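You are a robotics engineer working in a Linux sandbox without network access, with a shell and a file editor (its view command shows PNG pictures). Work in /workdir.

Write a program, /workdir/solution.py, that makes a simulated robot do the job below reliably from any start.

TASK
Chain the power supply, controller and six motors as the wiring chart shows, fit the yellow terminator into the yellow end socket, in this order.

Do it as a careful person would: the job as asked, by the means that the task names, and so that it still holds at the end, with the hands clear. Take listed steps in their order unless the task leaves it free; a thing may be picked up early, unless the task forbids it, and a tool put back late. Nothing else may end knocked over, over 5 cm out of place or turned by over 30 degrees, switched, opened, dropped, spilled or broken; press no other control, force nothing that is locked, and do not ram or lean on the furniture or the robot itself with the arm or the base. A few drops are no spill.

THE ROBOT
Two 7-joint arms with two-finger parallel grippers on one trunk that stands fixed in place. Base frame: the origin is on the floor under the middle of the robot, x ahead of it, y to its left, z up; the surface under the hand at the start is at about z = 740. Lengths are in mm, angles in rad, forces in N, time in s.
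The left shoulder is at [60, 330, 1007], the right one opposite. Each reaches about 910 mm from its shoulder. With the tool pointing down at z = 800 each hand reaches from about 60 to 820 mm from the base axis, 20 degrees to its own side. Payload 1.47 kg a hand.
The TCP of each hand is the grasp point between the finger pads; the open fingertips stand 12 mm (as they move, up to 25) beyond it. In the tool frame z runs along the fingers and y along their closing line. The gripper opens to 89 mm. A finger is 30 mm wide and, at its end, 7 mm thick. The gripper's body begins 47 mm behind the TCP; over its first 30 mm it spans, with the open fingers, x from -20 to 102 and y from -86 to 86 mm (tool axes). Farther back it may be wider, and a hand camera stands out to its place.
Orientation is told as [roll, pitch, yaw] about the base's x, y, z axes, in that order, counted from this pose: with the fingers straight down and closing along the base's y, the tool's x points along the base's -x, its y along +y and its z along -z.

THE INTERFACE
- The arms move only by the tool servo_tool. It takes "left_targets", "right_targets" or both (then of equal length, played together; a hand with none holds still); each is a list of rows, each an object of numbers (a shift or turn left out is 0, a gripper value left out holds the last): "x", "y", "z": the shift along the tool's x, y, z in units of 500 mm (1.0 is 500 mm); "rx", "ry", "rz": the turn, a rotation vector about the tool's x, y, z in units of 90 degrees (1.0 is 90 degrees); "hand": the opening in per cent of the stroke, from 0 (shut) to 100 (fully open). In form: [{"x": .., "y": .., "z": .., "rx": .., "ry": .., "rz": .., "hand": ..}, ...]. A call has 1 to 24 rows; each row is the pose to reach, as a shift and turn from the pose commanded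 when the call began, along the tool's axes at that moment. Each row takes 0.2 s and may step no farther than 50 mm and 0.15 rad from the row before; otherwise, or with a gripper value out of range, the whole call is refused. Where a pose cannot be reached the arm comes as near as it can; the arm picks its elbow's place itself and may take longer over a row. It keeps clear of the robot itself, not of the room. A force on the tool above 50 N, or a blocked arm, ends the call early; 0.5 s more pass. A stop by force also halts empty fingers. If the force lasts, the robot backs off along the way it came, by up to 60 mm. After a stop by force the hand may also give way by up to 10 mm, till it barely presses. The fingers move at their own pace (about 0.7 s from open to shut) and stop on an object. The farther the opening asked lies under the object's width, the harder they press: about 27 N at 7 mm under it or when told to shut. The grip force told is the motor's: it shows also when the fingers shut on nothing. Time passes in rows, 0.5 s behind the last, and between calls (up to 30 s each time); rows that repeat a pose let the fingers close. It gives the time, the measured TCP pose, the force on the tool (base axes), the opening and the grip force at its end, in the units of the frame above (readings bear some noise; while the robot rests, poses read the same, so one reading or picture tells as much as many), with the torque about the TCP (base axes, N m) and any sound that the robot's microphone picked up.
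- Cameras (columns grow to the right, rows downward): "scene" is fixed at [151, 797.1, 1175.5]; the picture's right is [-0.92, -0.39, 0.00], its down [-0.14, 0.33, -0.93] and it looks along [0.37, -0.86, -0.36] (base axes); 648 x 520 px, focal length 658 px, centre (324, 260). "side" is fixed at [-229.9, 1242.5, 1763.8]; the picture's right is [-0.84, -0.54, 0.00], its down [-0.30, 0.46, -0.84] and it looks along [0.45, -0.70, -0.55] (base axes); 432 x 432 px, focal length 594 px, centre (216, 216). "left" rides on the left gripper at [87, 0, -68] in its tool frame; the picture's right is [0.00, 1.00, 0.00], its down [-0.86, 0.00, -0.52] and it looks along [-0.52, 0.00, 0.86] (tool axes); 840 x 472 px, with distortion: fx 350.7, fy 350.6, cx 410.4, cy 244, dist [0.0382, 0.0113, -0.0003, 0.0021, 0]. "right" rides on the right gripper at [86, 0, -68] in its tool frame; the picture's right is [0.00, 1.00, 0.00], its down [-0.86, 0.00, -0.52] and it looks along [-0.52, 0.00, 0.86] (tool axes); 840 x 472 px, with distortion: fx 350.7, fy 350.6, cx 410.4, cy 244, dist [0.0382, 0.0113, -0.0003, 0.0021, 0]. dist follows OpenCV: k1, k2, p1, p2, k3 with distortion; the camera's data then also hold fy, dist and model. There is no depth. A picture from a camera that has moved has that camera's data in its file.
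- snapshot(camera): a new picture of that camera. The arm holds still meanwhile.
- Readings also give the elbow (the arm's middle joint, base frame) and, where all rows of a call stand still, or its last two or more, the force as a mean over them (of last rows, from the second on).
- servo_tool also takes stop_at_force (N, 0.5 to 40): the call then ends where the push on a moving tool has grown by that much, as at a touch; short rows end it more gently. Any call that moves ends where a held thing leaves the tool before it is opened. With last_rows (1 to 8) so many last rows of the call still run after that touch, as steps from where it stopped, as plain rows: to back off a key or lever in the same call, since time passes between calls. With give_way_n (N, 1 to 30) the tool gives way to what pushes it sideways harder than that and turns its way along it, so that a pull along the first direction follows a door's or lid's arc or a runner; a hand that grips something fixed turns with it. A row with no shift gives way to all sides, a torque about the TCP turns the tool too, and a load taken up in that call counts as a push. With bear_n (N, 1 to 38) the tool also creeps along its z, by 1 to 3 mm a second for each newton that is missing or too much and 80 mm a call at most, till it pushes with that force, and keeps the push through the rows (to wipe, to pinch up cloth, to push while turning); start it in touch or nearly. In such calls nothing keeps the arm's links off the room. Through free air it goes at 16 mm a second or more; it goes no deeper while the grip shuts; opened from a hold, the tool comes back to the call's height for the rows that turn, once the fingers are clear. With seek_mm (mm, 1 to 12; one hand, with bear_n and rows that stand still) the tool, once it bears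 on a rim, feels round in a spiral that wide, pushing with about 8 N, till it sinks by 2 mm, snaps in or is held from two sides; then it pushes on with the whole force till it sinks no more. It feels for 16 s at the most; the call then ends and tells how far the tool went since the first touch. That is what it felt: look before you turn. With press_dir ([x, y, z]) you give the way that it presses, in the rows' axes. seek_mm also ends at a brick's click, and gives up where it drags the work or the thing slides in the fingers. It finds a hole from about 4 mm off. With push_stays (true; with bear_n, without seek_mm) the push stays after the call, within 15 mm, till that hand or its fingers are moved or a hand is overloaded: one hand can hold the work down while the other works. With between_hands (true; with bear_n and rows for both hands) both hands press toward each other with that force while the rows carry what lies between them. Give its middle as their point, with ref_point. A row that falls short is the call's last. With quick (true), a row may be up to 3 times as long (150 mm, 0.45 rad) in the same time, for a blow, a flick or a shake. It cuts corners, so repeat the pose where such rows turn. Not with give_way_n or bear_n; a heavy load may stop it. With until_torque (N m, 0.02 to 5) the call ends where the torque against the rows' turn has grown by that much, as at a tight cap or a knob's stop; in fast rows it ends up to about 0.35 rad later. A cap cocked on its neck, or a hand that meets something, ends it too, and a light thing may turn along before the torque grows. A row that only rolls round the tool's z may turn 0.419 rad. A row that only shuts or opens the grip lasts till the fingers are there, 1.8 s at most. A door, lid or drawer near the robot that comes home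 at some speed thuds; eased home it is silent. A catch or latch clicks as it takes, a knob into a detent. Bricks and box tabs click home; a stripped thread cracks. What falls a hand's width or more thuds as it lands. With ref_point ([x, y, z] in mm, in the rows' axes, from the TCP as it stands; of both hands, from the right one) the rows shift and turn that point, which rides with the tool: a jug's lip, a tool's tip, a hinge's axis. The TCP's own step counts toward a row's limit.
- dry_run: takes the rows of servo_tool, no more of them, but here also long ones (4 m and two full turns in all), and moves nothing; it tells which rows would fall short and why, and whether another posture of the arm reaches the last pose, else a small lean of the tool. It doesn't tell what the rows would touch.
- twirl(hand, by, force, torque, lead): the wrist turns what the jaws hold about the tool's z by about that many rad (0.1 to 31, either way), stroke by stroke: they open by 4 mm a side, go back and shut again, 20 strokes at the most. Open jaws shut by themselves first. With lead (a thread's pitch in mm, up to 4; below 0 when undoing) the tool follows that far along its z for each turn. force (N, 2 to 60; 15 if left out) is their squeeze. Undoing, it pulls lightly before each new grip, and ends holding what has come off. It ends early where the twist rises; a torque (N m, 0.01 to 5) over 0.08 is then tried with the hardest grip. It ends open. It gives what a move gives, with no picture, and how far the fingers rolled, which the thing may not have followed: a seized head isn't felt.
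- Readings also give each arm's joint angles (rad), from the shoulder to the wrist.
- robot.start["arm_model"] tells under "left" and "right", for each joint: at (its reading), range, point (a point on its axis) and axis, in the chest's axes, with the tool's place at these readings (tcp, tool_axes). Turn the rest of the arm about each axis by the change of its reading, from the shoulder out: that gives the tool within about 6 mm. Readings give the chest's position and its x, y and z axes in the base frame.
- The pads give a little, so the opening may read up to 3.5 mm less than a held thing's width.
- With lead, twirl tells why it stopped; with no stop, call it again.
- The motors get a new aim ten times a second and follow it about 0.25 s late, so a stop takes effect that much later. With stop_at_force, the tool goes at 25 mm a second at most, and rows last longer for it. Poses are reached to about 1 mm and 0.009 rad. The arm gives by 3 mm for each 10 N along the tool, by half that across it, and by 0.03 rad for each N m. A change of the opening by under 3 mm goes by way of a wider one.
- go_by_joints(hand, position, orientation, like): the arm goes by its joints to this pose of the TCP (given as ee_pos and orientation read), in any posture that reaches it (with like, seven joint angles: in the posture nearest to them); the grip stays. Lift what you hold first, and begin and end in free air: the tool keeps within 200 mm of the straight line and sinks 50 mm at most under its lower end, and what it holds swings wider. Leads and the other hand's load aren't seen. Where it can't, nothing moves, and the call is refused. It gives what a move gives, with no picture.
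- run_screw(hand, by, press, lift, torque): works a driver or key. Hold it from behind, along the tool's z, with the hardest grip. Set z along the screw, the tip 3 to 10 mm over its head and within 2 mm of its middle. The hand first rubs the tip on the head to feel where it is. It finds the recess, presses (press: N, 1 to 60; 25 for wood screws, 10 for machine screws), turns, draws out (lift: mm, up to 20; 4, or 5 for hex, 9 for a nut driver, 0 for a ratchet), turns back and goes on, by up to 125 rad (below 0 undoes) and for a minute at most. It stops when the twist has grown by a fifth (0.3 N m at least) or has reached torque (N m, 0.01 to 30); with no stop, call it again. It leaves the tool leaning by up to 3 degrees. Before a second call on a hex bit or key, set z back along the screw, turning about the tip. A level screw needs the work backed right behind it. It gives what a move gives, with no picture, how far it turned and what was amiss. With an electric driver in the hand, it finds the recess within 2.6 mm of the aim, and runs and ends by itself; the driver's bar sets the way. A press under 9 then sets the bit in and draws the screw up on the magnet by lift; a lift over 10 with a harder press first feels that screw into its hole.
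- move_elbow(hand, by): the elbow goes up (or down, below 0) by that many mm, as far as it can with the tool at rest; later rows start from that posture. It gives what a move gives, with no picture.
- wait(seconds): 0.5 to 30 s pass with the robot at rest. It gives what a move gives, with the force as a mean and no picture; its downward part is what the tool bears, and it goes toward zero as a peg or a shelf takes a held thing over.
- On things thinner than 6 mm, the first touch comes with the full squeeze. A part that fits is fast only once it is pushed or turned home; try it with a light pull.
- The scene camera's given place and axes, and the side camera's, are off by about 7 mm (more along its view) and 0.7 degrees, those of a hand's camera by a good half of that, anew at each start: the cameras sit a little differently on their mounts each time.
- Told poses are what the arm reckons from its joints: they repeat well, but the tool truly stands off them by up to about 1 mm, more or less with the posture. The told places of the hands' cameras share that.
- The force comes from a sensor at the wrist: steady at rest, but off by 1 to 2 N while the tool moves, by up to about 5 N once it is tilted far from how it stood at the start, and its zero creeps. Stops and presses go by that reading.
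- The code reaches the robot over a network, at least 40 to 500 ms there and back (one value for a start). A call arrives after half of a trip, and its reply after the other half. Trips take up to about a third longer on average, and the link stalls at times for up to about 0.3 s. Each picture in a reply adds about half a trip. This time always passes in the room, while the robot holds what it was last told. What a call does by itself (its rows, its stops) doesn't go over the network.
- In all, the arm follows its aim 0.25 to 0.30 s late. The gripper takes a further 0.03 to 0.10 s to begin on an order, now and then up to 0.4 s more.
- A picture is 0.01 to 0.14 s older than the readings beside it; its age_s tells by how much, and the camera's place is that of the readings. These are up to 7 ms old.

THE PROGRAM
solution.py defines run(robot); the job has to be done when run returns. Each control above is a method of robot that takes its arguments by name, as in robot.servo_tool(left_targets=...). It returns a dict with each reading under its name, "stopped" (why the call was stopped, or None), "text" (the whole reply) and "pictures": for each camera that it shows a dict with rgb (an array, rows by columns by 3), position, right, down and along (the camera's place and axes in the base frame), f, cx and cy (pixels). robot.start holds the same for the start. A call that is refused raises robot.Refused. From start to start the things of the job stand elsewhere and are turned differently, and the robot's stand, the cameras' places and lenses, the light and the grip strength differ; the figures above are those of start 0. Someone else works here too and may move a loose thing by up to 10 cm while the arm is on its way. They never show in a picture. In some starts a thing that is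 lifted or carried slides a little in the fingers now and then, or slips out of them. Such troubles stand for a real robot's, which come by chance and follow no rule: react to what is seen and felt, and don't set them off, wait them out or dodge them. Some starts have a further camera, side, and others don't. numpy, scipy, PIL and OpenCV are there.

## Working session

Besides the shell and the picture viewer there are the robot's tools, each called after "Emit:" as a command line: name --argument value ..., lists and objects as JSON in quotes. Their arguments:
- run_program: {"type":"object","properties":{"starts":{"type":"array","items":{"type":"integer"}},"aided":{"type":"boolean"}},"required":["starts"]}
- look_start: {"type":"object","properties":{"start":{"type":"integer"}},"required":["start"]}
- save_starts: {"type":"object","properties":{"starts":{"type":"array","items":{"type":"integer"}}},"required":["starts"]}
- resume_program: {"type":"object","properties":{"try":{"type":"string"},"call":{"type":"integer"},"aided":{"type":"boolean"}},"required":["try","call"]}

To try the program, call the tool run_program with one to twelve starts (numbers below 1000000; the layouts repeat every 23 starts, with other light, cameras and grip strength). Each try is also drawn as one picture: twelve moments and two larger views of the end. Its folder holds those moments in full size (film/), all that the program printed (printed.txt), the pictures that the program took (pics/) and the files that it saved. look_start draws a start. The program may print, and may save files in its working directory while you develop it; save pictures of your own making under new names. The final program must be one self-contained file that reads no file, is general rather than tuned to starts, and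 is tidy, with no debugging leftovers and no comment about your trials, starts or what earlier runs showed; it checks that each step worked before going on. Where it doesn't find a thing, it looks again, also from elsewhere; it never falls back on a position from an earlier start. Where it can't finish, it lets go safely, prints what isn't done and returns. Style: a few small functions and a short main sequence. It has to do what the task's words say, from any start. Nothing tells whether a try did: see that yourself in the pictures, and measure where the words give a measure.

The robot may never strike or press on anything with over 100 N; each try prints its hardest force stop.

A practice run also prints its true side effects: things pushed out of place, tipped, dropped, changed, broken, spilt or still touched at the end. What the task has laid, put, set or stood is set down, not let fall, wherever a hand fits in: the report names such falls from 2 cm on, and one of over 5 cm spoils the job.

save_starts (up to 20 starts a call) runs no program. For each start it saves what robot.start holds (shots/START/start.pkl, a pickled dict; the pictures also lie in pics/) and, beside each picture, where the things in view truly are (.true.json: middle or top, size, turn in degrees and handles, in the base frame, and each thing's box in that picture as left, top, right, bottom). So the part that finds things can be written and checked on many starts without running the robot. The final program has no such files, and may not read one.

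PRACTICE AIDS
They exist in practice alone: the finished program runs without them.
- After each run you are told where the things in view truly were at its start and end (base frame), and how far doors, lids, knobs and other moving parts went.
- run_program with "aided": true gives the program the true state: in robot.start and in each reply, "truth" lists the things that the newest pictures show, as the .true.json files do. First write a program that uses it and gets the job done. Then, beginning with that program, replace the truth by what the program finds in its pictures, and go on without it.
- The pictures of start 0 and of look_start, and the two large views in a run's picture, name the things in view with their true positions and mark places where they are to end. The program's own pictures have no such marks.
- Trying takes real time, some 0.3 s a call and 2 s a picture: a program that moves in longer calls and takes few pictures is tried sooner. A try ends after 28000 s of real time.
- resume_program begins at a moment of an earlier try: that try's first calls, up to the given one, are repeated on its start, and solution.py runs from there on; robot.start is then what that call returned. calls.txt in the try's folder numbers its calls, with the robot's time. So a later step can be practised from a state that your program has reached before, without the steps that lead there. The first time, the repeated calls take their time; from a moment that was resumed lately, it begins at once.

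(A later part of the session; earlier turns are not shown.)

```bash
cd /workdir; cat src/d_job.py src/dbg.py
```

```text
# ---------------------------------------------------------------- places and grips

def aside(hand):
    return pose((400, 400 * SIDE[hand], 1080), facing(0))


def site(rig):
    """The board point over the free table in front of the board where plugs change hands."""
    return np.array([-180, -152 - carry(rig.board, (-180, -152, 0))[1] / 2, -20])


def good_hold(hand):
    """A plug's pose in the tool: the right hand takes it across its width, the left across its thickness."""
    tilt = turn(Y, LEAN)
    return pose((PAD_HALF, 0, PAD_END) + tilt @ (-10, 0, 3.5), tilt @ turn(Z, 90 if hand == LEFT else 0))


def holds_well(rig, hand):
    if hand not in rig.holds:
        return False
    off = np.linalg.inv(good_hold(hand)) @ rig.holds[hand]
    return angle_of(off) < 12 and -2.5 < off[2, 3] < 7


def upright(rig, hand, x, y, z):
    """A plug pointing down at that board point, turned as the sockets are and as that hand holds it."""
    return rig.on_board(x, y, z, HEADING[hand], LEAN) @ pose((0, 0, 0), good_hold(hand)[:3, :3])


def bringing(rig, hand, x, y, z):
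    """The tool's pose that has the held plug upright at that board point."""
    return upright(rig, hand, x, y, z) @ np.linalg.inv(rig.holds[hand])


def top_grasp(hand, plug, colour):
    """The upright tool round a lying plug, with the fingertips high enough to pass over cables."""
    middle = middle_of(plug, colour)
    return pose(middle + (PAD_END - 0.5) * Z, facing(wrapped(heading_of(plug), outward(hand, middle), 180)))


def awkwardness(rig, view, plug, colour):
    """How much is in the way of the fingers and the hand at a lying plug."""
    middle = middle_of(plug, colour)
    x, y, _ = carry(np.linalg.inv(rig.board), middle)
    beside = grid(np.arange(-17.0, 18), np.r_[-23:-11, 12:24])[..., ::-1] - LONG[colour] / 2 * Z
    clutter = sum(view.sample(view.tint(other), carry(plug, beside)).mean() for other in LONG)
    to_modules = np.hypot(max(abs(x + 31) - 83, 0), max(abs(y + 152) - 169, 0))
    to_loops = min((np.hypot(max(abs(x + 45 - sx) - 90, 0), y - sy) for sx, sy in map(SOCKETS.get, rig.plugged)), default=200)
    failures = sum(np.linalg.norm(middle - spot) < 15 for spot in rig.awkward)
    return 10 * clutter + max(35 - to_modules, 0) / 5 + max(110 - to_loops, 0) / 20 + max(x + 60, 0) / 150 + 2 * failures


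# ---------------------------------------------------------------- the steps

def survey(rig):
    """Find the board, then learn its exact place and the cameras' mounts from several views."""
    rig.move({hand: shifted(rig.at(hand), (1080 - rig.at(hand)[2, 3]) * Z) for hand in SIDE})
    rig.move({hand: aside(hand) for hand in SIDE})
    for x, y in ((520, 0), (620, 0), (400, 0), (500, 200), (500, -150)):
        rig.move({LEFT: pose((x, y, 1100), facing(0, -15))})
        rig.board = spot_board(rig.look(LEFT))
        if rig.board is not None:
            break
    else:
        raise Setback("the board was not found")
    views = []
    for hand, stops in ((LEFT, ((-60, -40, 0), (-90, -200, 270), (-90, -150, 200))),
                        (RIGHT, ((-45, -200, 90), (-45, -260, 0), (-45, -110, 270)))):
        for x, y, heading in stops:
            rig.move({hand: rig.on_board(x, y, 125, heading)})
            views.append((hand, rig.look(hand)))
        rig.move({hand: aside(hand)})
    rig.board, rig.mount = calibrate(views, rig.board)


def choose_plug(rig, colour):
    """Look over the table until a handy plug of that colour shows; gives the hand for it and the plug."""
    stops = [(RIGHT, -90, -474), (LEFT, -90, 170), (RIGHT, -170, -152), (RIGHT, 60, -474), (LEFT, 60, 170),
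             (RIGHT, -60, -620), (LEFT, -60, 320), (RIGHT, 40, -152)]
    choices = []
    for hand, x, y in stops[colour == "red":]:
        rig.move({hand: rig.on_board(x, y, 290, 0, -15), OTHER[hand]: aside(OTHER[hand])}, opening=STROKE)
        view = rig.look(hand)
        plugs = lying_plugs(view, colour, carry(rig.board, (x + 20, y, 0)), 170)
        choices += [(awkwardness(rig, view, plug, colour), hand, plug) for plug in plugs]
        if any(choice[0] < 1.5 for choice in choices):
            break
    if not choices:
        raise Setback(f"no {colour} plug was found")
    return min(choices, key=lambda choice: choice[0])[1:]


def look_closely(rig, hand, colour, plug):
    """Measure a lying plug again from just above it."""
    over = top_grasp(hand, plug, colour)
    rig.move({hand: over @ pose((-30, 0, -65))}, opening=50)
    found = lying_plugs(rig.look(hand), colour, middle_of(plug, colour), 25)
    if not found:
        raise Setback(f"the {colour} plug is no longer where it lay")
    return min(found, key=lambda other: np.linalg.norm(middle_of(other, colour) - middle_of(plug, colour)))


def close_on(rig, hand, plug, widths):
    """Shut the fingers on a plug and note how it sits between them."""
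    hold = np.linalg.inv(rig.at(hand)) @ plug
    width = rig.grip(hand, 0)
    if min(abs(width - wanted) for wanted in widths) > 1.8:
        raise Setback(f"the {hand} fingers shut to {width} mm, which is not a plug")
    across = np.abs(hold[1, :2]).argmax()
    squared = Rotation.align_vectors([Y * np.sign(hold[1, across])], [hold[:3, across]])[0].as_matrix()
    rig.holds[hand] = pose(hold[:3, 3] * (1, 0, 1), squared @ hold[:3, :3])


def pick_up(rig, colour):
    """Take a lying plug from above; gives the hand that holds it."""
    hand, plug = choose_plug(rig, colour)
    rig.awkward.append(middle_of(plug, colour))
    rig.move({hand: shifted(top_grasp(hand, plug, colour), 200 * Z), OTHER[hand]: aside(OTHER[hand])})
    plug = look_closely(rig, hand, colour, plug)
    rig.move({hand: shifted(top_grasp(hand, plug, colour), 18 * Z)}, opening=28)
    rig.move({hand: top_grasp(hand, plug, colour)}, stop_at_force=8)
    close_on(rig, hand, plug, (WIDE,))
    return hand


def hang_lead(rig, hand):
    """Carry a lead by the held plug to where its other plug hangs just over the table at the site."""
    x, y, z = site(rig)
    if abs(rig.holds[hand][2, 2]) < 0.3:
        heading = 90 * SIDE[hand] * np.sign(rig.holds[hand][0, 2])
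        y, z = y + 60 * SIDE[hand], z + 221
    else:
        heading = HEADING[hand]
        x, y, z = (x, y, z) + turn(Z, heading) @ (50, 0, 180)
    here = rig.over_board(hand)
    high = z + 130 if here[0] > -150 and abs(here[1] + 152) < 180 else z
    rig.move({hand: shifted(rig.at(hand), (high - here[2]) * Z)}, speed=0.5)
    if np.hypot(*(here[:2] - (x, y))) > 90:
        rig.move({hand: rig.on_board(x, here[1], high, heading)})
    rig.move({hand: rig.on_board(x, y, z, heading)}, speed=0.7)


def check_hold(rig, hand, colour):
    """See how the plug sits in the fingers now."""
    spread = (0.3, 2, 4, 0.08, 0.01, 0.01) if hand == LEFT else (2, 0.3, 4, 0.01, 0.08, 0.01)
    plug, match = fit_plug([rig.look(hand)], colour, rig.at(hand) @ rig.holds[hand], spread)
    if match[0] > 0.6:
        rig.holds[hand] = np.linalg.inv(rig.at(hand)) @ plug


def take_hanging(rig, hand, colour):
    """Take the plug that hangs from the other hand, leaning so that its tip stands out of the fingers."""
    plug, tool = upright(rig, hand, *site(rig)), np.linalg.inv(good_hold(hand))
    back = rig.board[:3, :3] @ turn(Z, HEADING[hand]) @ X
    beside = rig.on_board(*(site(rig) + (0, 200 * SIDE[hand], 150)), 270, 20 if hand == RIGHT else 0)
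    rig.move({hand: beside}, opening=60)
    rig.move({hand: shifted(plug @ tool, 70 * back + 60 * Z + 70 * SIDE[hand] * rig.board[:3, 1])})
    rig.move({hand: shifted(plug @ tool, 50 * back + 10 * Z)})
    plug, match = hanging_plug([rig.look(hand), rig.look(OTHER[hand])], colour, plug)
    if match[0] < 0.6:
        raise Setback("the hanging plug was not seen")
    rig.move({hand: shifted(plug @ tool, 30 * back)}, opening=36)
    rig.move({hand: plug @ tool}, speed=0.5)
    close_on(rig, hand, plug, (THICK if hand == LEFT else WIDE,))
    check_hold(rig, hand, colour)


def put_down(rig, hand):
    """Lay this hand's plug on the table while the other hand keeps the lead."""
    (x, y, z), keeper = site(rig), OTHER[hand]
    heading = 90 * round((heading_of(rig.at(hand)) - heading_of(rig.board) + 180) / 90)
    lean = 30 * SIDE[hand] * np.sin(np.radians(heading))
    height = max(z, rig.over_board(keeper)[2] - 35)
    rig.move({hand: rig.on_board(x, y + 130 * SIDE[hand], max(height, 120), heading, lean),
              keeper: bringing(rig, keeper, x, y, height)})
    rig.move({hand: rig.on_board(x, y + 140 * SIDE[hand], TABLE - MODULE_TOP + 43, heading, lean),
              keeper: bringing(rig, keeper, x, y, z)})
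    rig.grip(hand, 40)
    rig.move({hand: rig.on_board(x, y + 210 * SIDE[hand], 140, heading, lean)})


def take_both_ends(rig, colour):
    """Pass a lead from hand to hand until each holds one of its plugs ready for a socket."""
    for _ in range(8):
        awry = [hand for hand in rig.holds if not holds_well(rig, hand)]
        if not rig.holds:
            pick_up(rig, colour)
        elif len(rig.holds) == 1:
            holder, = rig.holds
            hang_lead(rig, holder)
            take_hanging(rig, OTHER[holder], colour)
        elif awry:
            put_down(rig, awry[0])
        else:
            return
    raise Setback("the plugs do not sit well in the fingers")


def bring_to_sockets(rig, far, near):
    """Carry the lead until the right hand's plug is over its socket; the left hand keeps near with the other."""
    (x, y), spot = SOCKETS[far], site(rig)
    apart = np.array((-140, SOCKETS[near][1] - 10 - y, 20) if x == 0 else (-85, 85, 20))
    left, right = rig.over_board(LEFT), rig.over_board(RIGHT)
    stops = [(x, y - 60, 140), (x, y - 15, 35)]
    if left[2] > right[2] + 100:
        rig.move({RIGHT: bringing(rig, RIGHT, *(spot + (60, -30, 90)))})
    elif right[2] > left[2] + 100:
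        rig.move({RIGHT: bringing(rig, RIGHT, *(spot + (110, -45, 170))), LEFT: bringing(rig, LEFT, *(spot + 70 * Z))})
    if abs(left[2] - right[2]) > 100:
        stops.insert(0, spot + (100, -20, 160))
    for stop in stops:
        rig.move({RIGHT: bringing(rig, RIGHT, *stop), LEFT: rig.on_board(*(stop + apart), 180, 5)})


def plug_in(rig, hand, colour, socket):
    """Feel the held plug into a socket until it snaps home, let go and back away."""
    x, y = SOCKETS[socket]
    back = turn(Z, HEADING[hand])[:2, 0]
    for depth in (0, 4, -4):
        check_hold(rig, hand, colour)
        rig.move({hand: bringing(rig, hand, *((x, y) + depth * back), 13)}, speed=0.5)
        rig.sounds = ""
        rig.play({hand: 4 * [rig.at(hand)]}, bear_n=18, seek_mm=5, press_dir=(-rig.at(hand)[2, :3]).tolist())
        if "snap" in rig.sounds:
            break
        rig.move({hand: shifted(rig.at(hand), 25 * Z)}, speed=0.5)
    else:
        raise Setback(f"the plug did not snap into {socket}")
    rig.plugged.add(socket)
    rig.grip(hand, rig.opening(hand) + (7 if hand == LEFT else 10))
    rig.move({hand: rig.at(hand) @ pose(-90 * Z)}, speed=0.5)


def unplug(rig, hand, socket):
    """Take a seated plug out again."""
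    plug = upright(rig, hand, *SOCKETS[socket], -1)
    grasp = plug @ np.linalg.inv(good_hold(hand))
    rig.move({hand: grasp @ pose(-170 * Z)}, opening=20 if hand == LEFT else 28)
    rig.move({hand: grasp @ pose(-40 * Z)})
    rig.move({hand: grasp}, stop_at_force=8)
    close_on(rig, hand, plug, (THICK if hand == LEFT else WIDE,))
    rig.plugged.discard(socket)
    rig.move({hand: shifted(rig.at(hand), 30 * Z)}, speed=0.2)


def connect(rig, colour, far, near):
    """Join two sockets by a lead."""
    for hand, socket, other in ((RIGHT, far, near), (LEFT, near, far)):
        if socket in rig.plugged and other not in rig.plugged:
            unplug(rig, hand, socket)
    take_both_ends(rig, colour)
    bring_to_sockets(rig, far, near)
    plug_in(rig, RIGHT, colour, far)
    rig.move({RIGHT: aside(RIGHT)})
    x, y = SOCKETS[near]
    rig.move({LEFT: bringing(rig, LEFT, x - 30, y, 35)})
    plug_in(rig, LEFT, colour, near)
    rig.move({LEFT: rig.on_board(x - 50, y + 30, 220, 200)})


def terminate(rig):
    """Lay the terminator in front of the board, take it from behind with a leaning hand and plug it in."""
    ready = rig.board @ pose((-190, site(rig)[1] + 60, TABLE - MODULE_TOP + THICK / 2), turn(Z, -90) @ turn(Y, -90))
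    if RIGHT not in rig.holds:
        hand = pick_up(rig, "yellow")
        place = ready @ np.linalg.inv(rig.holds[hand])
        here = rig.over_board(hand)
        rig.move({hand: shifted(rig.at(hand), 45 * Z)}, speed=0.5)
        rig.move({hand: shifted(place, 40 * Z + rig.board[:3, 1] * (here[1] - site(rig)[1] - 60))})
        rig.move({hand: shifted(place, 15 * Z)})
        rig.move({hand: shifted(place, 0.5 * Z)}, speed=0.5)
        rig.grip(hand, 40)
        rig.move({hand: shifted(rig.at(hand), 60 * Z)})
        plug = look_closely(rig, RIGHT, "yellow", ready)
        if plug[:3, 2] @ ready[:3, 2] < 0.9:
            raise Setback("the terminator lies the wrong way round")
        heading = heading_of(plug) + 180
        tilt = turn(Y, 26)
        grasp = pose(plug[:3, 3], facing(heading, -64)) @ pose(-np.array((-PAD_HALF, 0, PAD_END)) - tilt @ (4.5, 0, 15.5))
        rig.move({RIGHT: shifted(grasp, 70 * Z)}, opening=30)
        rig.move({RIGHT: shifted(grasp, 15 * Z)})
        rig.move({RIGHT: grasp}, speed=0.3)
        close_on(rig, RIGHT, plug, (WIDE,))
        rig.move({RIGHT: shifted(rig.at(RIGHT), 40 * Z)}, speed=0.5)
        rig.move({RIGHT: rig.on_board(-190, -300, 30, 90)})
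        rig.move({RIGHT: rig.on_board(-190, -400, 30, 270)})
    x, y = SOCKETS["6 OUT"]
    rig.move({RIGHT: bringing(rig, RIGHT, x, y - 100, 20)})
    rig.move({RIGHT: bringing(rig, RIGHT, x, y - 15, 25)})
    plug_in(rig, RIGHT, "yellow", "6 OUT")


def withdraw(rig):
    """Take the empty hands out of the way."""
    for hand in SIDE:
        if hand not in rig.holds:
            if rig.at(hand)[2, 3] < MODULE_TOP + 150:
                rig.grip(hand, max(rig.opening(hand), 22))
                rig.move({hand: rig.at(hand) @ pose(-80 * Z)}, speed=0.5)
            rig.move({hand: shifted(rig.at(hand), max(1000 - rig.at(hand)[2, 3], 0) * Z * (not rig.holds))})
            rig.move({hand: aside(hand)}, opening=60)


def attempt(rig, step, *arguments):
    """Do a step, starting over from wherever a setback leaves things; says whether it was done."""
    for tried in range(6):
        try:
            if tried:
                withdraw(rig)
            step(rig, *arguments)
            return True
        except Setback as setback:
            print(f"{step.__name__} {' '.join(arguments)}: {setback}")
    return False


def run(robot):
    rig = Rig(robot)
    steps = [(survey,)] + [(connect, *link) for link in CHAIN] + [(terminate,)]
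    if not all(attempt(rig, *step) for step in steps):
        print("Not done; still empty:", ", ".join(name for name in SOCKETS if name not in rig.plugged))
    attempt(rig, withdraw)


# ======================= development hooks
import pickle, time
np.set_printoptions(precision=1, suppress=True, linewidth=170)
_log = open('log.txt', 'w')
def log(*a):
    print(*a, file=_log, flush=True)
_N = {'pic': 0, 'call': 0}
def _look(self, hand):
    r = self.robot.snapshot(camera=hand); _N['call'] += 1
    self.truth = r.get('truth'); _N['rig'] = self
    name = '%03d%s' % (_N['pic'], hand[0]); _N['pic'] += 1
    pickle.dump({'pic': r['pictures'][hand], 'mount': self.mount[hand], 'board': self.board, 'truth': self.truth,
                 'at': {h: self.at(h) for h in OTHER}, 'open': {h: self.opening(h) for h in OTHER}}, open(name + '.pkl', 'wb'))
    v = View(r['pictures'][hand], self.mount[hand]); v.name = name
    log('   pic', name)
    return v
Rig.look = _look
_call = Rig.call
def _call2(self, control, **a):
    _N['call'] += 1
    try: _call(self, control, **a)
    finally: _after(self, control, a)
def _after(self, control, a):
    r = self.reading
    hs = [h for h in OTHER if h + '_targets' in a or a.get('hand') == h]
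    log('  #%d t%.0f %s' % (_N['call'], r['time_s'], control[:5]), *['%s %s w%.1f F%s q%s' % (h[0], np.array(r[h + '_ee_pos']).round(), r[h + '_opening'], np.array(r[h + '_contact_force']).round(), np.array(r[h + '_joint angles'])) for h in hs],
        r['stopped'] or '', [l for l in r['text'].split('\n') if 'reach' in l or l.startswith('heard')] or '')
Rig.call = _call2
def true_plug(rig, colour, near):
    c = [t for t in (rig.truth or []) if t['name'].startswith(colour) and 'lead' not in t['name']]
    if not c: return None
    return min(c, key=lambda t: np.linalg.norm(np.array(t['centre']) - near))
def cmp(rig, tag, colour, plug, match=None):
    m = carry(plug, (0, 0, -LONG[colour] / 2)); t = true_plug(rig, colour, m)
    s = '%s %s at %s yaw %.0f tilt %.0f match %s' % (tag, colour, m, wrapped(np.degrees(np.arctan2(plug[1, 1], plug[0, 1])), 0, 180), np.degrees(np.arccos(-plug[2, 2])), None if match is None else np.round(match * 100))
    if t is not None: s += ' | err %s yaw %s tilt %s' % (m - t['centre'], t.get('yaw'), t.get('tilt'))
    log(s)

def _wrap(name, after):
    f = globals()[name]
    def g(*a, **k):
        if name in _STEPS: log('>>', name, *[x for x in a if isinstance(x, str)], '#%d' % _N['call'])
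        try: out = f(*a, **k)
        except Setback as e:
            if name in ('connect', 'terminate', 'survey', 'withdraw'): log('SETBACK', e)
            raise
        if after: after(out, *a)
        return out
    g.__name__ = name; globals()[name] = g
_STEPS = ('connect', 'terminate', 'survey', 'withdraw', 'pick_up', 'hang_lead', 'take_hanging', 'put_down', 'bring_to_sockets', 'plug_in', 'unplug')
def _held(out, rig, hand, colour):
    off = np.linalg.inv(good_hold(hand)) @ rig.holds[hand]
    cmp(rig, 'held %s off %s rot %s' % (hand, off[:3, 3], Rotation.from_matrix(off[:3, :3]).as_rotvec(degrees=True)), colour, rig.at(hand) @ rig.holds[hand], _N['match'])
def _scene(out, rig, *a):
    r = rig.robot.snapshot(camera='scene'); _N['call'] += 1
    cv2.imwrite('scene%d.jpg' % len(rig.plugged), r['pictures']['scene']['rgb'][..., ::-1])
_wrap('fit_plug', lambda out, *a: _N.update(match=out[1]))
_wrap('hanging_plug', lambda out, views, colour, exp: cmp(_N['rig'], 'hang off %s' % (out[0][:3, 3] - exp[:3, 3]), colour, *out))
_wrap('look_closely', lambda out, rig, hand, colour, plug: cmp(rig, 'close moved %s' % (out[:3, 3] - plug[:3, 3]), colour, out, _N['match']))
_wrap('awkwardness', lambda out, rig, view, plug, colour: log('   awk %.1f' % out, carry(np.linalg.inv(rig.board), middle_of(plug, colour))))
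_wrap('check_hold', _held)
_wrap('survey', lambda out, rig: log('board', rig.board[:3, 3], '%.2f' % (heading_of(rig.board) - 180), *[rig.mount[h][:3, 3] for h in SIDE]))
_wrap('connect', _scene); _wrap('terminate', _scene)
for _n in _STEPS[3:]: _wrap(_n, None)
_play = Rig.play
def _play2(self, poses, opening=None, **o):
    h = list(poses)[0]; a = self.at(h); t = self.reading['time_s']
    _play(self, poses, opening, **o)
    if 'seek_mm' in o: log('SEEK', h, self.at(h)[:3, 3] - a[:3, 3] + 13 * Z, '%.0fs' % (self.reading['time_s'] - t), self.sounds)
Rig.play = _play2
```

```bash
cd /workdir; cat src/b_see.py
```

```text
# ---------------------------------------------------------------- seeing

class View:
    """A picture, undistorted and white-balanced on its darkest parts, and its camera's place."""

    def __init__(self, picture, mount):
        self.focal = np.array([picture["f"], picture["fy"]])
        self.centre = np.array([picture["cx"], picture["cy"]])
        lens = np.eye(3)
        lens[:2, :2], lens[:2, 2] = np.diag(self.focal), self.centre
        brightness = picture["rgb"].sum(-1)
        grey = picture["rgb"][brightness <= np.percentile(brightness, 6)].mean(0) + 6
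        self.rgb = np.float32(cv2.undistort(picture["rgb"], lens, np.array(picture["dist"], float)) * grey[1] / grey)
        self.told = pose(picture["position"], np.column_stack([picture[k] for k in ("right", "down", "along")]))
        self.pose = self.told @ mount

    def pixels(self, points):
        local = carry(np.linalg.inv(self.pose), points)
        return local[..., :2] / np.maximum(local[..., 2:], 1.0) * self.focal + self.centre

    def rays(self, pixels):
        flat = (np.asarray(pixels, float) - self.centre) / self.focal
        rays = np.concatenate([flat, np.ones_like(flat[..., :1])], -1) @ self.pose[:3, :3].T
        return rays / np.linalg.norm(rays, axis=-1, keepdims=True)

    def on_level(self, pixels, height):
        rays = self.rays(pixels)
        return self.pose[:3, 3] + rays * (height - self.pose[2, 3]) / rays[..., 2:]

    def sample(self, image, points):
        """The image's values at a grid of points."""
        return cv2.remap(image, self.pixels(points).astype(np.float32), None, cv2.INTER_LINEAR)

    def tint(self, colour):
        """How surely each pixel has that colour, from 0 to 1."""
        red, green, blue = np.moveaxis(self.rgb + 6, -1, 0)
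        high, low, edge = {
            "red": (red, np.maximum(green, blue), 0.18),
            "yellow": (np.minimum(red, green), blue, 0.25),
            "blue": (blue, (red + 2 * green) / 3, 0.13),
        }[colour]
        return np.clip(((high - low) / (high + low) - edge) / edge + 0.5, 0, 1)


def grid(xs, ys):
    x, y = np.meshgrid(xs, ys, indexing="ij")
    return np.stack([x, y, 0 * x], -1)


def spot_board(view):
    """The board's rough pose from its two red marks and its yellow one, or None."""
    marks = {}
    for colour in ("red", "yellow"):
        _, _, stats, middles = cv2.connectedComponentsWithStats((view.tint(colour) > 0.5).astype(np.uint8))
        marks[colour] = view.on_level(middles[1:][stats[1:, cv2.CC_STAT_AREA] > 25], MODULE_TOP)
    best, least = None, 20.0
    for supply in marks["red"]:
        for end in marks["yellow"]:
            across = supply - end
            axes = turn(Z, np.degrees(np.arctan2(-across[0], across[1])))
            board = pose((supply + end - axes @ (*SOCKETS["6 OUT"], 0)) / 2, axes)
            misfit = sum(np.linalg.norm(marks[colour] - carry(board, (*SOCKETS[name], 0)), axis=1).min()
                         for name, colour in MARKED.items())
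            if misfit < least:
                best, least = board, misfit
    return best


def spot_sockets(view, board, within):
    """Board points of the plain sockets whose bright rims show, and their pixels."""
    cell, middles = 0.25, np.array([(*at, 0) for name, at in SOCKETS.items() if name not in MARKED], float)
    span = np.arange(-10, 10.1, cell)
    x, y, _ = np.moveaxis(np.abs(grid(span, span)), -1, 0)
    off_rim = np.maximum(x - 6.0, y - 3.5)
    rim, used = np.exp(-(off_rim / 0.8) ** 2).astype(np.float32), ((off_rim > -1.3) & (off_rim < 2.5)).astype(np.float32)
    span = np.arange(-10 - within, 10.1 + within, cell)
    grey = view.rgb.mean(-1)
    scores = [np.nan_to_num(cv2.matchTemplate(view.sample(grey, carry(board, middle + grid(span, span))), rim,
                                              cv2.TM_CCOEFF_NORMED, mask=used), posinf=0, neginf=0) for middle in middles]
    shifts = grid(*2 * [np.arange(-within, within + 0.1, cell)])
    common = shifts.reshape(-1, 3)[np.sum(np.maximum(scores, 0) ** 3, 0).argmax()]
    near = np.linalg.norm(shifts - common, axis=-1) < 3.5
    found = [(middle, view.pixels(carry(board, middle + shifts[near][score[near].argmax()])))
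             for middle, score in zip(middles, scores) if score[near].max() > 0.6]
    return np.reshape([f[0] for f in found], (-1, 3)), np.reshape([f[1] for f in found], (-1, 2))


def calibrate(views, board):
    """Fit the board's pose and both cameras' mounts to the sockets in views [(hand, view)]."""
    def apply(values):
        mounts = {LEFT: nudge(values[:6]), RIGHT: nudge(values[6:12])}
        for hand, view in views:
            view.pose = view.told @ mounts[hand]
        return board @ pose((*values[12:14], 0), turn(Z, values[14])), mounts

    def errors(values):
        fitted, _ = apply(values)
        return np.concatenate([(view.pixels(carry(fitted, points)) - pixels).ravel()
                               for (_, view), (points, pixels) in zip(views, found)] + [values / spread])

    spread = np.array(2 * [5, 5, 5, 0.01, 0.01, 0.01] + [30, 30, 5])
    values = np.zeros(15)
    for within in (20, 5, 2):
        found = [spot_sockets(view, apply(values)[0], within) for _, view in views]
        values = least_squares(errors, values, x_scale=spread, loss="cauchy").x
    if sum(len(points) for points, _ in found) < 4 * len(views) or np.median(np.abs(errors(values))) > 1.5:
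        raise Setback("the sockets could not be made out")
    return apply(values)


def miss(origin, rays, half):
    """How far rays pass outside a box about the origin (below 0: through it)."""
    gaps = []
    for i, j in ((0, 1), (1, 2), (2, 0)):
        a, b = rays[:, i], rays[:, j]
        gaps.append((np.abs(b * origin[i] - a * origin[j]) - np.abs(b) * half[i] - np.abs(a) * half[j])
                    / (np.hypot(a, b) + 1e-9))
    return np.max(gaps, 0)


class Outline:
    """The pixels round a plug in some views, to compare with the outline of a plug's pose."""

    def __init__(self, views, colour, plug, margin):
        self.colour, self.patches = colour, []
        for view in views:
            middle = middle_of(plug, colour)
            size = np.linalg.norm(middle - view.pose[:3, 3]) / view.focal[0]
            step = max(1, int(margin / 6 / size))
            span = np.arange(-int((22 + margin) * 1.4 / size), (22 + margin) * 1.4 / size, step)
            pixels = np.rint(view.pixels(middle) + grid(span, span)[..., :2].reshape(-1, 2)).astype(int)
            pixels = pixels[((pixels >= 0) & (pixels < view.rgb.shape[1::-1])).all(1)]
            pixels = pixels[self.gaps(plug, view.pose[:3, 3], view.rays(pixels)) < margin]
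            self.patches.append((view.pose[:3, 3], view.rays(pixels),
                                 view.tint(colour)[pixels[:, 1], pixels[:, 0]], size * step))

    def gaps(self, plug, eye, rays):
        eye, rays, length = carry(np.linalg.inv(plug), eye), rays @ plug[:3, :3], LONG[self.colour]
        gaps = miss(eye + length / 2 * Z, rays, (THICK / 2, WIDE / 2, length / 2))
        if self.colour != "yellow":
            gaps = np.minimum(gaps, miss(eye + (length + 4) * Z, rays, (3, 3, 5)))
        return gaps

    def errors(self, plug, blur, swell=0.0):
        return np.concatenate([size * (0.5 - 0.5 * np.tanh((self.gaps(plug, eye, rays) - swell) / blur) - tint)
                               for eye, rays, tint, size in self.patches])

    def match(self, plug):
        """The share of the outline that is filled and the share of its border that is empty, in the worst view."""
        shares = []
        for eye, rays, tint, _ in self.patches:
            gaps = self.gaps(plug, eye, rays)
            inside, border = gaps < -0.5, (gaps > 0.8) & (gaps < 3)
            shares.append((tint[inside].sum() / (inside.sum() + 1), 1 - tint[border].sum() / (border.sum() + 1)))
        return np.min(shares, 0)


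def fit_plug(views, colour, guess, spread):
    """The pose near `guess` (spread: mm and rad in its own axes) whose outline fits the views, and its match."""
    middle = pose((0, 0, -LONG[colour] / 2))
    placed = lambda values: guess @ middle @ nudge(values[:6] * spread) @ np.linalg.inv(middle)
    values = np.zeros(7)
    for margin, blur in ((7, 2.0), (3, 0.7)):
        outline = Outline(views, colour, placed(values), margin)
        values = least_squares(lambda v: np.append(outline.errors(placed(v), blur, v[6] / 2), v), values, max_nfev=15).x
    return placed(values), outline.match(placed(values))


def middle_of(plug, colour):
    return carry(plug, (0, 0, -LONG[colour] / 2))


def tongue_shows(view, plug):
    """How much brighter the place of a lying plug's tongue is than the table on either side of it."""
    patch = lambda y: carry(plug, grid(np.arange(3.0, 6.1), y + np.arange(-3.0, 3.1))[..., ::-1] + 2.5 * X)
    left, tongue, right = (view.sample(view.rgb[..., 2], patch(y)).mean() for y in (-11, 0, 11))
    return tongue / max(left, right, 1)


def lying_plugs(view, colour, about, within, level=TABLE):
    """The plugs of that colour that lie on a level near a point."""
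    span = np.arange(-within, within + 1.0)
    points = grid(span, span) + (*about[:2], level + THICK / 2)
    depth = cv2.distanceTransform((view.sample(view.tint(colour), points) > 0.5).astype(np.uint8), cv2.DIST_L2, 5)
    depth = cv2.GaussianBlur(depth, (0, 0), 2)
    plugs = []
    for middle in points[(depth > 4.5) & (depth < 14) & (depth == cv2.dilate(depth, np.ones((15, 15))))]:
        guesses = [pose(middle, turn(Z, angle) @ turn(Y, -90)) @ pose(LONG[colour] / 2 * Z) for angle in range(0, 360, 15)]
        outline = Outline([view], colour, guesses[0], 16)
        guess = min(guesses, key=lambda plug: np.sum(outline.errors(plug, 2.0) ** 2))
        plug, match = fit_plug([view], colour, guess, (0.5, 5, 5, 0.3, 0.03, 0.03))
        if colour == "yellow":
            plug = max(plug, plug @ pose(-LONG[colour] * Z, turn(X, 180)), key=lambda end: tongue_shows(view, end))
        if match.min() > 0.7:
            plugs.append(plug)
    return plugs


def hanging_plug(views, colour, expected, within=45):
    """The plug that hangs near the expected pose in all the views, and its match."""
    span = np.arange(-within, within + 1.0, 2)
    shifts = np.concatenate([grid(span, span) + height * Z for height in span])
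    points = middle_of(expected, colour) + shifts
    depths = []
    for view in views:
        depth = cv2.distanceTransform((view.tint(colour) > 0.5).astype(np.uint8), cv2.DIST_L2, 5)
        size = np.linalg.norm(points - view.pose[:3, 3], axis=-1) / view.focal[0]
        depths.append(np.minimum(view.sample(depth, points) * size, 7))
    score = np.min(depths, 0) + np.mean(depths, 0) - np.linalg.norm(shifts, axis=-1) / 15
    return fit_plug(views, colour, shifted(expected, shifts.reshape(-1, 3)[score.argmax()]), (5, 5, 5, 0.2, 0.2, 0.08))
```

```bash
cd /workdir/runs; cat 011_start0/printed.txt; sed -n 1,200p 011_start0/log.txt | cut -c1-260
```

```text
connect red 24V OUT CTRL IN: the plug slipped out of the left hand
connect red 24V OUT CTRL IN: a move was cut short: out of reach
connect red 24V OUT CTRL IN: a move was cut short: out of reach
connect red 24V OUT CTRL IN: a move was cut short: out of reach
connect red 24V OUT CTRL IN: a move was cut short: out of reach
connect red 24V OUT CTRL IN: a move was cut short: out of reach
Not done; still empty: 24V OUT, CTRL IN, CTRL OUT, 1 IN, 1 OUT, 2 IN, 2 OUT, 3 IN, 3 OUT, 4 IN, 4 OUT, 5 IN, 5 OUT, 6 IN, 6 OUT
>> survey #0
  #1 t1 servo l [ 456.   76. 1080.] w88.8 F[-0.  0.  0.] q[ 0.5 -0.   0.1  1.7  0.   1.4 -2.6] r [ 403. -324. 1080.] w88.8 F[ 0.  0. -1.] q[ 1.  -0.7 -0.7  2.1 -0.4  1.6 -2.7]  
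  #2 t6 servo l [ 428.  238. 1080.] w88.8 F[0. 0. 0.] q[ 0.2 -0.3  0.   2.1  0.   1.4 -1.3] r [ 402. -362. 1080.] w88.8 F[ 0.  0. -0.] q[ 0.6 -0.6 -0.5  2.1 -0.3  1.5 -1.4]  
  #3 t10 servo l [ 400.  400. 1080.] w88.8 F[ 0. -0.  0.] q[-0.2 -0.4 -0.   2.1 -0.   1.4 -0.2] r [ 400. -400. 1080.] w88.8 F[-0.  0. -0.] q[ 0.2 -0.5 -0.3  2.1 -0.1  1.5 -0.1]  
  #4 t14 servo l [ 519.   -1. 1099.] w88.8 F[0. 0. 0.] q[ 0.2  0.2  0.6  1.6 -0.3  1.3  0.8]  
   pic 000l
  #6 t17 servo l [434.  39. 909.] w88.8 F[-0.  0.  0.] q[ 0.1  0.1  0.6  2.1 -0.1  0.9  0.7]  
   pic 001l
  #8 t21 servo l [ 401. -121.  911.] w88.8 F[ 0. -0. -0.] q[ 0.3  0.5  0.8  1.7 -0.4  1.1 -0.4]  
   pic 002l
  #10 t25 servo l [402. -70. 909.] w88.8 F[-0.  0.  0.] q[-0.1  0.4  1.1  1.9 -0.5  1.1 -1.6]  
   pic 003l
  #12 t30 servo l [402. 165. 994.] w88.8 F[-0.  0.  0.] q[-0.5 -0.5  0.8  2.3  0.4  1.2 -1.3]  
  #13 t34 servo l [ 400.  400. 1081.] w88.8 F[-0. -0. -0.] q[-1.  -0.6  0.6  2.1  0.3  1.5 -0.5]  
  #14 t38 servo r [ 448. -122.  909.] w88.8 F[ 0.  0. -0.] q[ 0.7 -0.  -0.2  2.2 -0.   0.9 -1.1]  
   pic 004r
  #16 t43 servo r [ 447. -181.  910.] w88.8 F[ 0.  0. -0.] q[ 0.5 -0.1 -0.2  2.3 -0.   0.9  0.4]  
   pic 005r
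  #18 t47 servo r [447. -31. 910.] w88.8 F[ 0.  0. -0.] q[ 0.7  0.1  0.   2.1 -0.   1.   2.2]  
   pic 006r
  #20 t52 servo r [ 400. -401. 1078.] w88.8 F[0. 0. 0.] q[ 0.6 -0.6 -0.6  2.1 -0.3  1.5  0.1]  
board [487.4  82.4 785. ] -0.24 [ 4.1  5.3 -3.7] [-1.7  1.6  4. ]
>> connect red 24V OUT CTRL IN #20
>> pick_up red #20
  #21 t55 servo l [ 399.  253. 1075.] w88.8 F[0. 0. 0.] q[-0.8 -0.9  0.7  2.3  0.6  1.4 -0.3] r [ 400. -401. 1080.] w88.8 F[ 0.  0. -0.] q[ 0.6 -0.6 -0.6  2.1 -0.3  1.5  0.1]  
   pic 007l
   awk 0.0 [-70.3 231.2 -39. ]
  #23 t57 servo l [418. 314. 970.] w88.8 F[-0.  0.  0.] q[-1.  -0.6  0.9  2.4  0.5  1.2 -0.3] r [ 400. -399. 1081.] w88.8 F[ 0. -0. -0.] q[ 0.6 -0.6 -0.6  2.1 -0.3  1.5  0.1]  
  #24 t59 servo l [388. 312. 835.] w50.0 F[-0. -0.  0.] q[-1.  -0.5  1.1  2.7  0.7  0.8 -0.4]  
   pic 008l
close moved [-0.5 -1.2  0.2] red at [417.7 313.  746. ] yaw -85 tilt 90 match [99. 96.] | err [ 0.7 -0.  -0. ] yaw -85.0 tilt 90
  #26 t61 servo l [418. 312. 789.] w28.0 F[0. 0. 1.] q[-1.5 -0.3  1.6  2.6  0.5  0.6 -0.2]  
  #27 t62 servo l [417. 313. 770.] w28.0 F[ 0. -0.  0.] q[-1.7 -0.3  1.8  2.6  0.6  0.5 -0.3]  
  #28 t63 servo l [417. 314. 770.] w16.0 F[-0.  0.  0.] q[-1.7 -0.3  1.8  2.6  0.6  0.5 -0.3]  
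>> hang_lead left #28
  #29 t67 servo l [417. 313. 986.] w16.0 F[-0.  0.  0.] q[-1.  -0.6  0.8  2.4  0.5  1.3 -0.3]  
  #30 t72 servo l [308. 313. 986.] w16.0 F[-0.  0.  0.] q[-0.4 -0.9  0.4  2.6  0.3  1.4 -1.8]  
  #31 t76 servo l [308.  26. 986.] w16.0 F[ 0.  0. -0.] q[-0.4 -0.6  1.   2.2  0.6  1.3 -1.2]  
>> take_hanging right red #31
  #32 t80 servo r [ 305. -235.  915.] w60.0 F[ 1.  0. -0.] q[ 0.4 -0.8 -0.2  2.9  0.2  1.   1.6]  
  #33 t82 servo r [ 306. -186.  857.] w60.0 F[1. 1. 0.] q[ 0.6 -0.6 -0.5  3.   0.6  0.6  1.3]  
  #34 t84 servo r [307. -96. 808.] w60.0 F[ 1.  0. -0.] q[ 1.3 -0.2 -0.7  2.8  1.3  0.4  1. ]  
   pic 009r
   pic 010l
hang off [-1.1 -2.8 -2.2] red at [305.7 -37.5 773.8] yaw -3 tilt 2 match [96. 92.] | err [-0.3  0.5  2.8] yaw 177.0 tilt 2
  #37 t85 servo r [305. -80. 795.] w36.0 F[ 1.  0. -0.] q[ 1.3 -0.1 -0.7  2.8  1.6  0.4  0.8]  
  #38 t87 servo r [305. -50. 794.] w36.0 F[ 1.  0. -0.] q[ 1.4 -0.  -0.6  2.7  1.7  0.4  0.8]  
  #39 t88 servo r [305. -50. 794.] w16.0 F[ 1.  0. -1.] q[ 1.4 -0.  -0.6  2.7  1.7  0.4  0.8]  
   pic 011r
held right off [ 0.4  0.5 -0.3] rot [0.3 3.3 0.2] red at [305.1 -37.3 773.5] yaw -3 tilt 2 match [99. 97.] | err [-0.9  0.7  2.5] yaw 176.0 tilt 1
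>> put_down left #40
  #41 t90 servo l [308.  96. 905.] w16.0 F[-0.  0. -0.] q[-0.1 -0.7  0.6  2.8  1.1  1.  -1.8] r [308. -48. 796.] w16.0 F[ 1.  0. -0.] q[ 1.3 -0.  -0.6  2.7  1.6  0.5  0.8]  
  #42 t92 servo l [307. 106. 784.] w16.0 F[-0.  0. -0.] q[-0.2 -0.1  0.8  2.8  1.4  0.5 -2.3] r [307. -47. 796.] w16.0 F[ 1.  1. -0.] q[ 1.4 -0.  -0.6  2.7  1.6  0.5  0.8]  
  #43 t94 servo l [307. 106. 783.] w40.0 F[-0.  0. -0.] q[-0.2 -0.1  0.8  2.8  1.4  0.5 -2.3]  
  #44 t96 servo l [308. 176. 925.] w40.0 F[-0. -0. -0.] q[-0.3 -0.8  0.4  2.8  0.9  1.2 -1.9]  
>> hang_lead right #44
  #45 t99 servo r [307. -48. 945.] w16.0 F[ 1.  1. -0.] q[ 1.  -0.6 -0.3  2.8  0.7  0.6  1.7]  
  #46 t102 servo r [307. -84. 945.] w16.0 F[ 0.  0. -0.] q[ 0.7 -0.4  0.1  2.5  0.   1.   2.3]  
>> take_hanging left red #46
  #47 t104 servo l [308. 166. 916.] w60.0 F[0. 0. 0.] q[-0.3 -0.8  0.8  2.7  0.6  1.2 -1.5]  
  #48 t109 servo l [225.  36. 858.] w60.0 F[0. 0. 1.] q[ 0.2 -0.9  1.3  2.8  0.5  0.5 -2.1]  
  #49 t111 servo l [244. -35. 807.] w60.0 F[0. 0. 0.] q[-0.3 -0.8  1.8  2.6  0.5  0.4 -2. ]  
   pic 012l
   pic 013r
hang off [-1.6 -1.   1. ] red at [305.1 -33.2 776.8] yaw -5 tilt 12 match [94. 96.] | err [0.1 0.8 2.8] yaw -178.0 tilt 12
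  #52 t112 servo l [263. -28. 798.] w36.0 F[-0. -0.  0.] q[-0.5 -0.6  1.9  2.8  0.5 -0.1 -2.1]  
  #53 t114 servo l [293. -27. 798.] w36.0 F[-0. -0.  0.] q[-0.6 -0.6  2.   2.8  0.4 -0.2 -2.1]  
  #54 t115 servo l [293. -27. 798.] w12.0 F[-0. -0.  0.] q[-0.6 -0.6  2.   2.8  0.4 -0.2 -2.1]  
   pic 014l
held left off [0.6 0.7 0.9] rot [4.9 0.1 0.2] red at [307.1 -32.3 776. ] yaw -6 tilt 12 match [96. 97.] | err [2.1 0.7 2. ] yaw 174.0 tilt 11
>> bring_to_sockets 24V OUT CTRL IN #55
  #56 t118 servo l [290. -35. 868.] w12.0 F[0. 0. 0.] q[-0.3 -0.9  1.6  2.6  0.4  0.4 -2.1] r [417. -94. 967.] w16.0 F[ 0.  0. -0.] q[ 0.8 -0.3 -0.4  2.5  0.7  0.8  1.5]  
  #57 t120 servo l [268. -65. 944.] w12.0 F[ 0. -0.  0.] q[-0.3 -0.4  1.3  2.2  0.4  1.  -2.3] r [408. -68. 956.] w16.0 F[ 1.  0. -0.] q[ 0.8 -0.3 -0.4  2.5  0.8  0.8  1.5]  
  #58 t122 servo l [347.  13. 945.] w12.0 F[0. 0. 0.] q[-0.3 -0.4  1.1  2.3  0.3  1.  -2.6] r [488.   9. 957.] w16.0 F[ 1.  1. -0.] q[ 0.9  0.1 -0.4  2.1  0.9  0.8  1.5]  
  #59 t124 servo l [347.  58. 840.] w12.0 F[0. 0. 0.] q[-0.5 -0.2  1.3  2.5  0.3  0.6 -2.6] r [488.  54. 851.] w16.0 F[1. 0. 0.] q[ 0.9  0.4 -0.3  2.1  1.2  0.7  1.2]  
>> plug_in right red 24V OUT #59
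   pic 015r
held right off [ 0.4  0.6 -0.5] rot [0.4 5.6 0.2] red at [487.6  68.3 831.1] yaw -0 tilt 2 match [100.  97.] | err [-1.4  1.3  2.1] yaw 179.0 tilt 3
  #61 t126 servo r [488.  67. 829.] w16.0 F[1. 0. 0.] q[ 0.9  0.4 -0.3  2.   1.3  0.7  1.1]  
  #62 t129 servo r [487.  67. 815.] w16.0 F[1. 1. 0.] q[ 0.9  0.5 -0.3  2.   1.4  0.7  1.1] stopped in row 4 (right hand): it sank and bears again, or is held from two sides; the commanded pose is now the measured one ['heard: snap']
SEEK right [-1.1 -0.5 -1.3] 3s heard: snap
  #63 t130 servo r [487.  67. 815.] w26.0 F[1. 0. 0.] q[ 0.9  0.5 -0.3  2.   1.4  0.7  1.1]  
  #64 t132 servo r [490.   7. 882.] w26.0 F[1. 0. 0.] q[ 0.8  0.3 -0.4  2.1  1.2  0.8  1.2]  
  #65 t137 servo r [ 400. -400. 1080.] w26.0 F[ 0.  0. -0.] q[ 0.6 -0.6 -0.6  2.1 -0.3  1.5  0.1]  
  #66 t139 servo l [351.  78. 851.] w0.0 F[0. 0. 1.] q[-0.3 -0.6  1.4  2.8  0.4  0.2 -2.4] stopped in row 8 (left hand): the held thing left the tool; the commanded pose is now the measured one 
SETBACK the plug slipped out of the left hand
>> withdraw #66
  #67 t140 servo l [351.  78. 851.] w22.0 F[0. 0. 1.] q[-0.3 -0.6  1.4  2.8  0.4  0.2 -2.4]  
  #68 t142 servo l [307.  77. 918.] w22.0 F[-0.  0.  0.] q[ 0.1 -0.9  1.   2.8  0.4  0.6 -2.4]  
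  #69 t144 servo l [ 307.   78. 1000.] w22.0 F[-0. -0.  0.] q[ 0.1 -1.   0.8  2.7  0.3  0.8 -2.5]  
  #70 t148 servo l [ 354.  239. 1038.] w60.0 F[ 0. -0.  0.] q[-0.7 -0.8  0.8  2.3  0.3  1.5 -1.6]  
  #71 t153 servo l [ 399.  400. 1081.] w60.0 F[ 0. -0.  0.] q[-1.3 -0.7  0.8  2.1  0.5  1.6 -0.7]  
  #72 t154 servo r [ 400. -400. 1080.] w26.0 F[ 0.  0. -0.] q[ 0.6 -0.6 -0.6  2.1 -0.3  1.5  0.1]  
  #73 t156 servo r [ 400. -400. 1080.] w60.0 F[ 0. -0. -0.] q[ 0.6 -0.6 -0.6  2.1 -0.3  1.5  0.1]  
>> connect red 24V OUT CTRL IN #73
>> unplug right 24V OUT #73
  #74 t160 servo r [487. -28. 956.] w28.0 F[ 1.  0. -0.] q[ 0.8  0.  -0.3  2.1  0.8  0.8  1.5]  
  #75 t162 servo r [488.  47. 848.] w28.0 F[ 1.  0. -0.] q[ 0.9  0.4 -0.3  2.1  1.1  0.6  1.3]  
  #76 t165 servo r [488.  71. 817.] w28.0 F[ 1. -0.  0.] q[ 0.9  0.5 -0.2  2.   1.2  0.6  1.3]  
  #77 t166 servo r [487.  71. 816.] w16.5 F[ 0. -0.  1.] q[ 0.9  0.5 -0.2  2.   1.2  0.6  1.3]  
  #78 t168 servo r [487.  71. 847.] w16.0 F[ 1.  0. -0.] q[ 0.9  0.4 -0.2  2.   1.1  0.6  1.3]  ['heard: pop']
>> hang_lead right #78
  #79 t172 servo r [ 487.   71. 1075.] w16.0 F[ 1.  0. -0.] q[ 0.9  0.1 -0.3  1.8  0.6  1.   1.9]  
  #80 t174 servo r [ 308.   72. 1075.] w16.0 F[ 0.  0. -1.] q[ 1.1 -0.  -0.1  1.8 -0.   1.4  2.6]  
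  #81 t177 servo r [306. -84. 945.] w16.0 F[ 0.  0. -0.] q[ 1.  -0.4 -0.2  2.5 -0.1  1.   2.5]  
>> take_hanging left red #81
  #82 t182 servo l [308. 166. 915.] w60.0 F[ 0. -0. -0.] q[-0.5 -0.9  0.9  2.6  0.7  1.3 -1.6]  
  #83 t186 servo l [225.  36. 858.] w60.0 F[0. 0. 1.] q[ 0.2 -1.   1.4  2.8  0.7  0.6 -2.3]  
  #84 t188 servo l [246. -35. 808.] w60.0 F[ 0. -0.  1.] q[-0.3 -1.   1.8  2.6  0.8  0.5 -2.2]  
   pic 016l
   pic 017r
hang off [-11.6 -15.5  -3.1] red at [292.1 -49.3 772.5] yaw 3 tilt 17 match [93. 95.] | err [-0.9  0.7  3.5] yaw -176.0 tilt 16
  #87 t190 servo l [244. -48. 790.] w36.0 F[ 0. -0.  0.] q[-0.2 -1.3  1.9  2.5  0.8  0.4 -1.9]  
  #88 t192 servo l [274. -48. 789.] w36.0 F[ 0. -0.  1.] q[-0.3 -1.4  1.9  2.5  1.   0.4 -2.1]  
  #89 t193 servo l [274. -48. 790.] w12.0 F[-0. -0.  1.] q[-0.3 -1.4  1.9  2.5  1.   0.4 -2.1]  
   pic 018l
held left off [0.8 0.8 1.4] rot [ 4.2 -0.   0.3] red at [293.8 -48.  771.5] yaw 3 tilt 13 match [88. 97.] | err [0.8 1.  2.5] yaw -176.0 tilt 17
>> bring_to_sockets 24V OUT CTRL IN #90
  #91 t196 servo l [287. -40. 842.] w12.0 F[ 0. -0.  1.] q[-0.2 -1.7  1.6  2.5  1.4  1.  -2.6] r [390. -89. 962.] w16.0 F[ 0.  0. -1.] q[ 1.1 -0.4 -0.6  2.5  0.2  0.8  1.9]  ["left hand out of reach, approached as far as the arm can: row 6 (row 6: the arm woul
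SETBACK a move was cut short: out of reach
>> withdraw #91
>> connect red 24V OUT CTRL IN #91
>> bring_to_sockets 24V OUT CTRL IN #91
  #92 t196 servo l [286. -40. 842.] w12.0 F[ 0. -0.  1.] q[-0.2 -1.7  1.6  2.5  1.4  1.  -2.6] r [393. -90. 963.] w16.0 F[ 0.  0. -1.] q[ 1.1 -0.4 -0.7  2.5  0.2  0.8  1.9]  ["left hand out of reach, approached as far as the arm can: row 1 (row 1: the arm woul
SETBACK a move was cut short: out of reach
>> withdraw #92
>> connect red 24V OUT CTRL IN #92
>> bring_to_sockets 24V OUT CTRL IN #92
  #93 t197 servo l [286. -40. 842.] w12.0 F[ 0. -0.  1.] q[-0.2 -1.7  1.6  2.5  1.4  1.  -2.6] r [397. -90. 963.] w16.0 F[ 1.  0. -1.] q[ 1.1 -0.4 -0.7  2.5  0.3  0.7  1.9]  ["left hand out of reach, approached as far as the arm can: row 1 (row 1: the arm woul
SETBACK a move was cut short: out of reach
>> withdraw #93
>> connect red 24V OUT CTRL IN #93
>> bring_to_sockets 24V OUT CTRL IN #93
  #94 t198 servo l [286. -40. 842.] w12.0 F[ 0. -0.  1.] q[-0.2 -1.7  1.6  2.5  1.4  1.  -2.6] r [399. -90. 964.] w16.0 F[ 0.  0. -1.] q[ 1.2 -0.4 -0.7  2.5  0.3  0.7  1.9]  ["left hand out of reach, approached as far as the arm can: row 1 (row 1: the arm woul
SETBACK a move was cut short: out of reach
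>> withdraw #94
>> connect red 24V OUT CTRL IN #94
>> bring_to_sockets 24V OUT CTRL IN #94
  #95 t199 servo l [286. -40. 842.] w12.0 F[ 0. -0.  1.] q[-0.2 -1.7  1.6  2.5  1.4  1.  -2.6] r [402. -90. 965.] w16.0 F[ 0.  0. -1.] q[ 1.2 -0.4 -0.7  2.5  0.3  0.7  1.9]  ["left hand out of reach, approached as far as the arm can: row 1 (row 1: the arm woul
SETBACK a move was cut short: out of reach
>> withdraw #95
```

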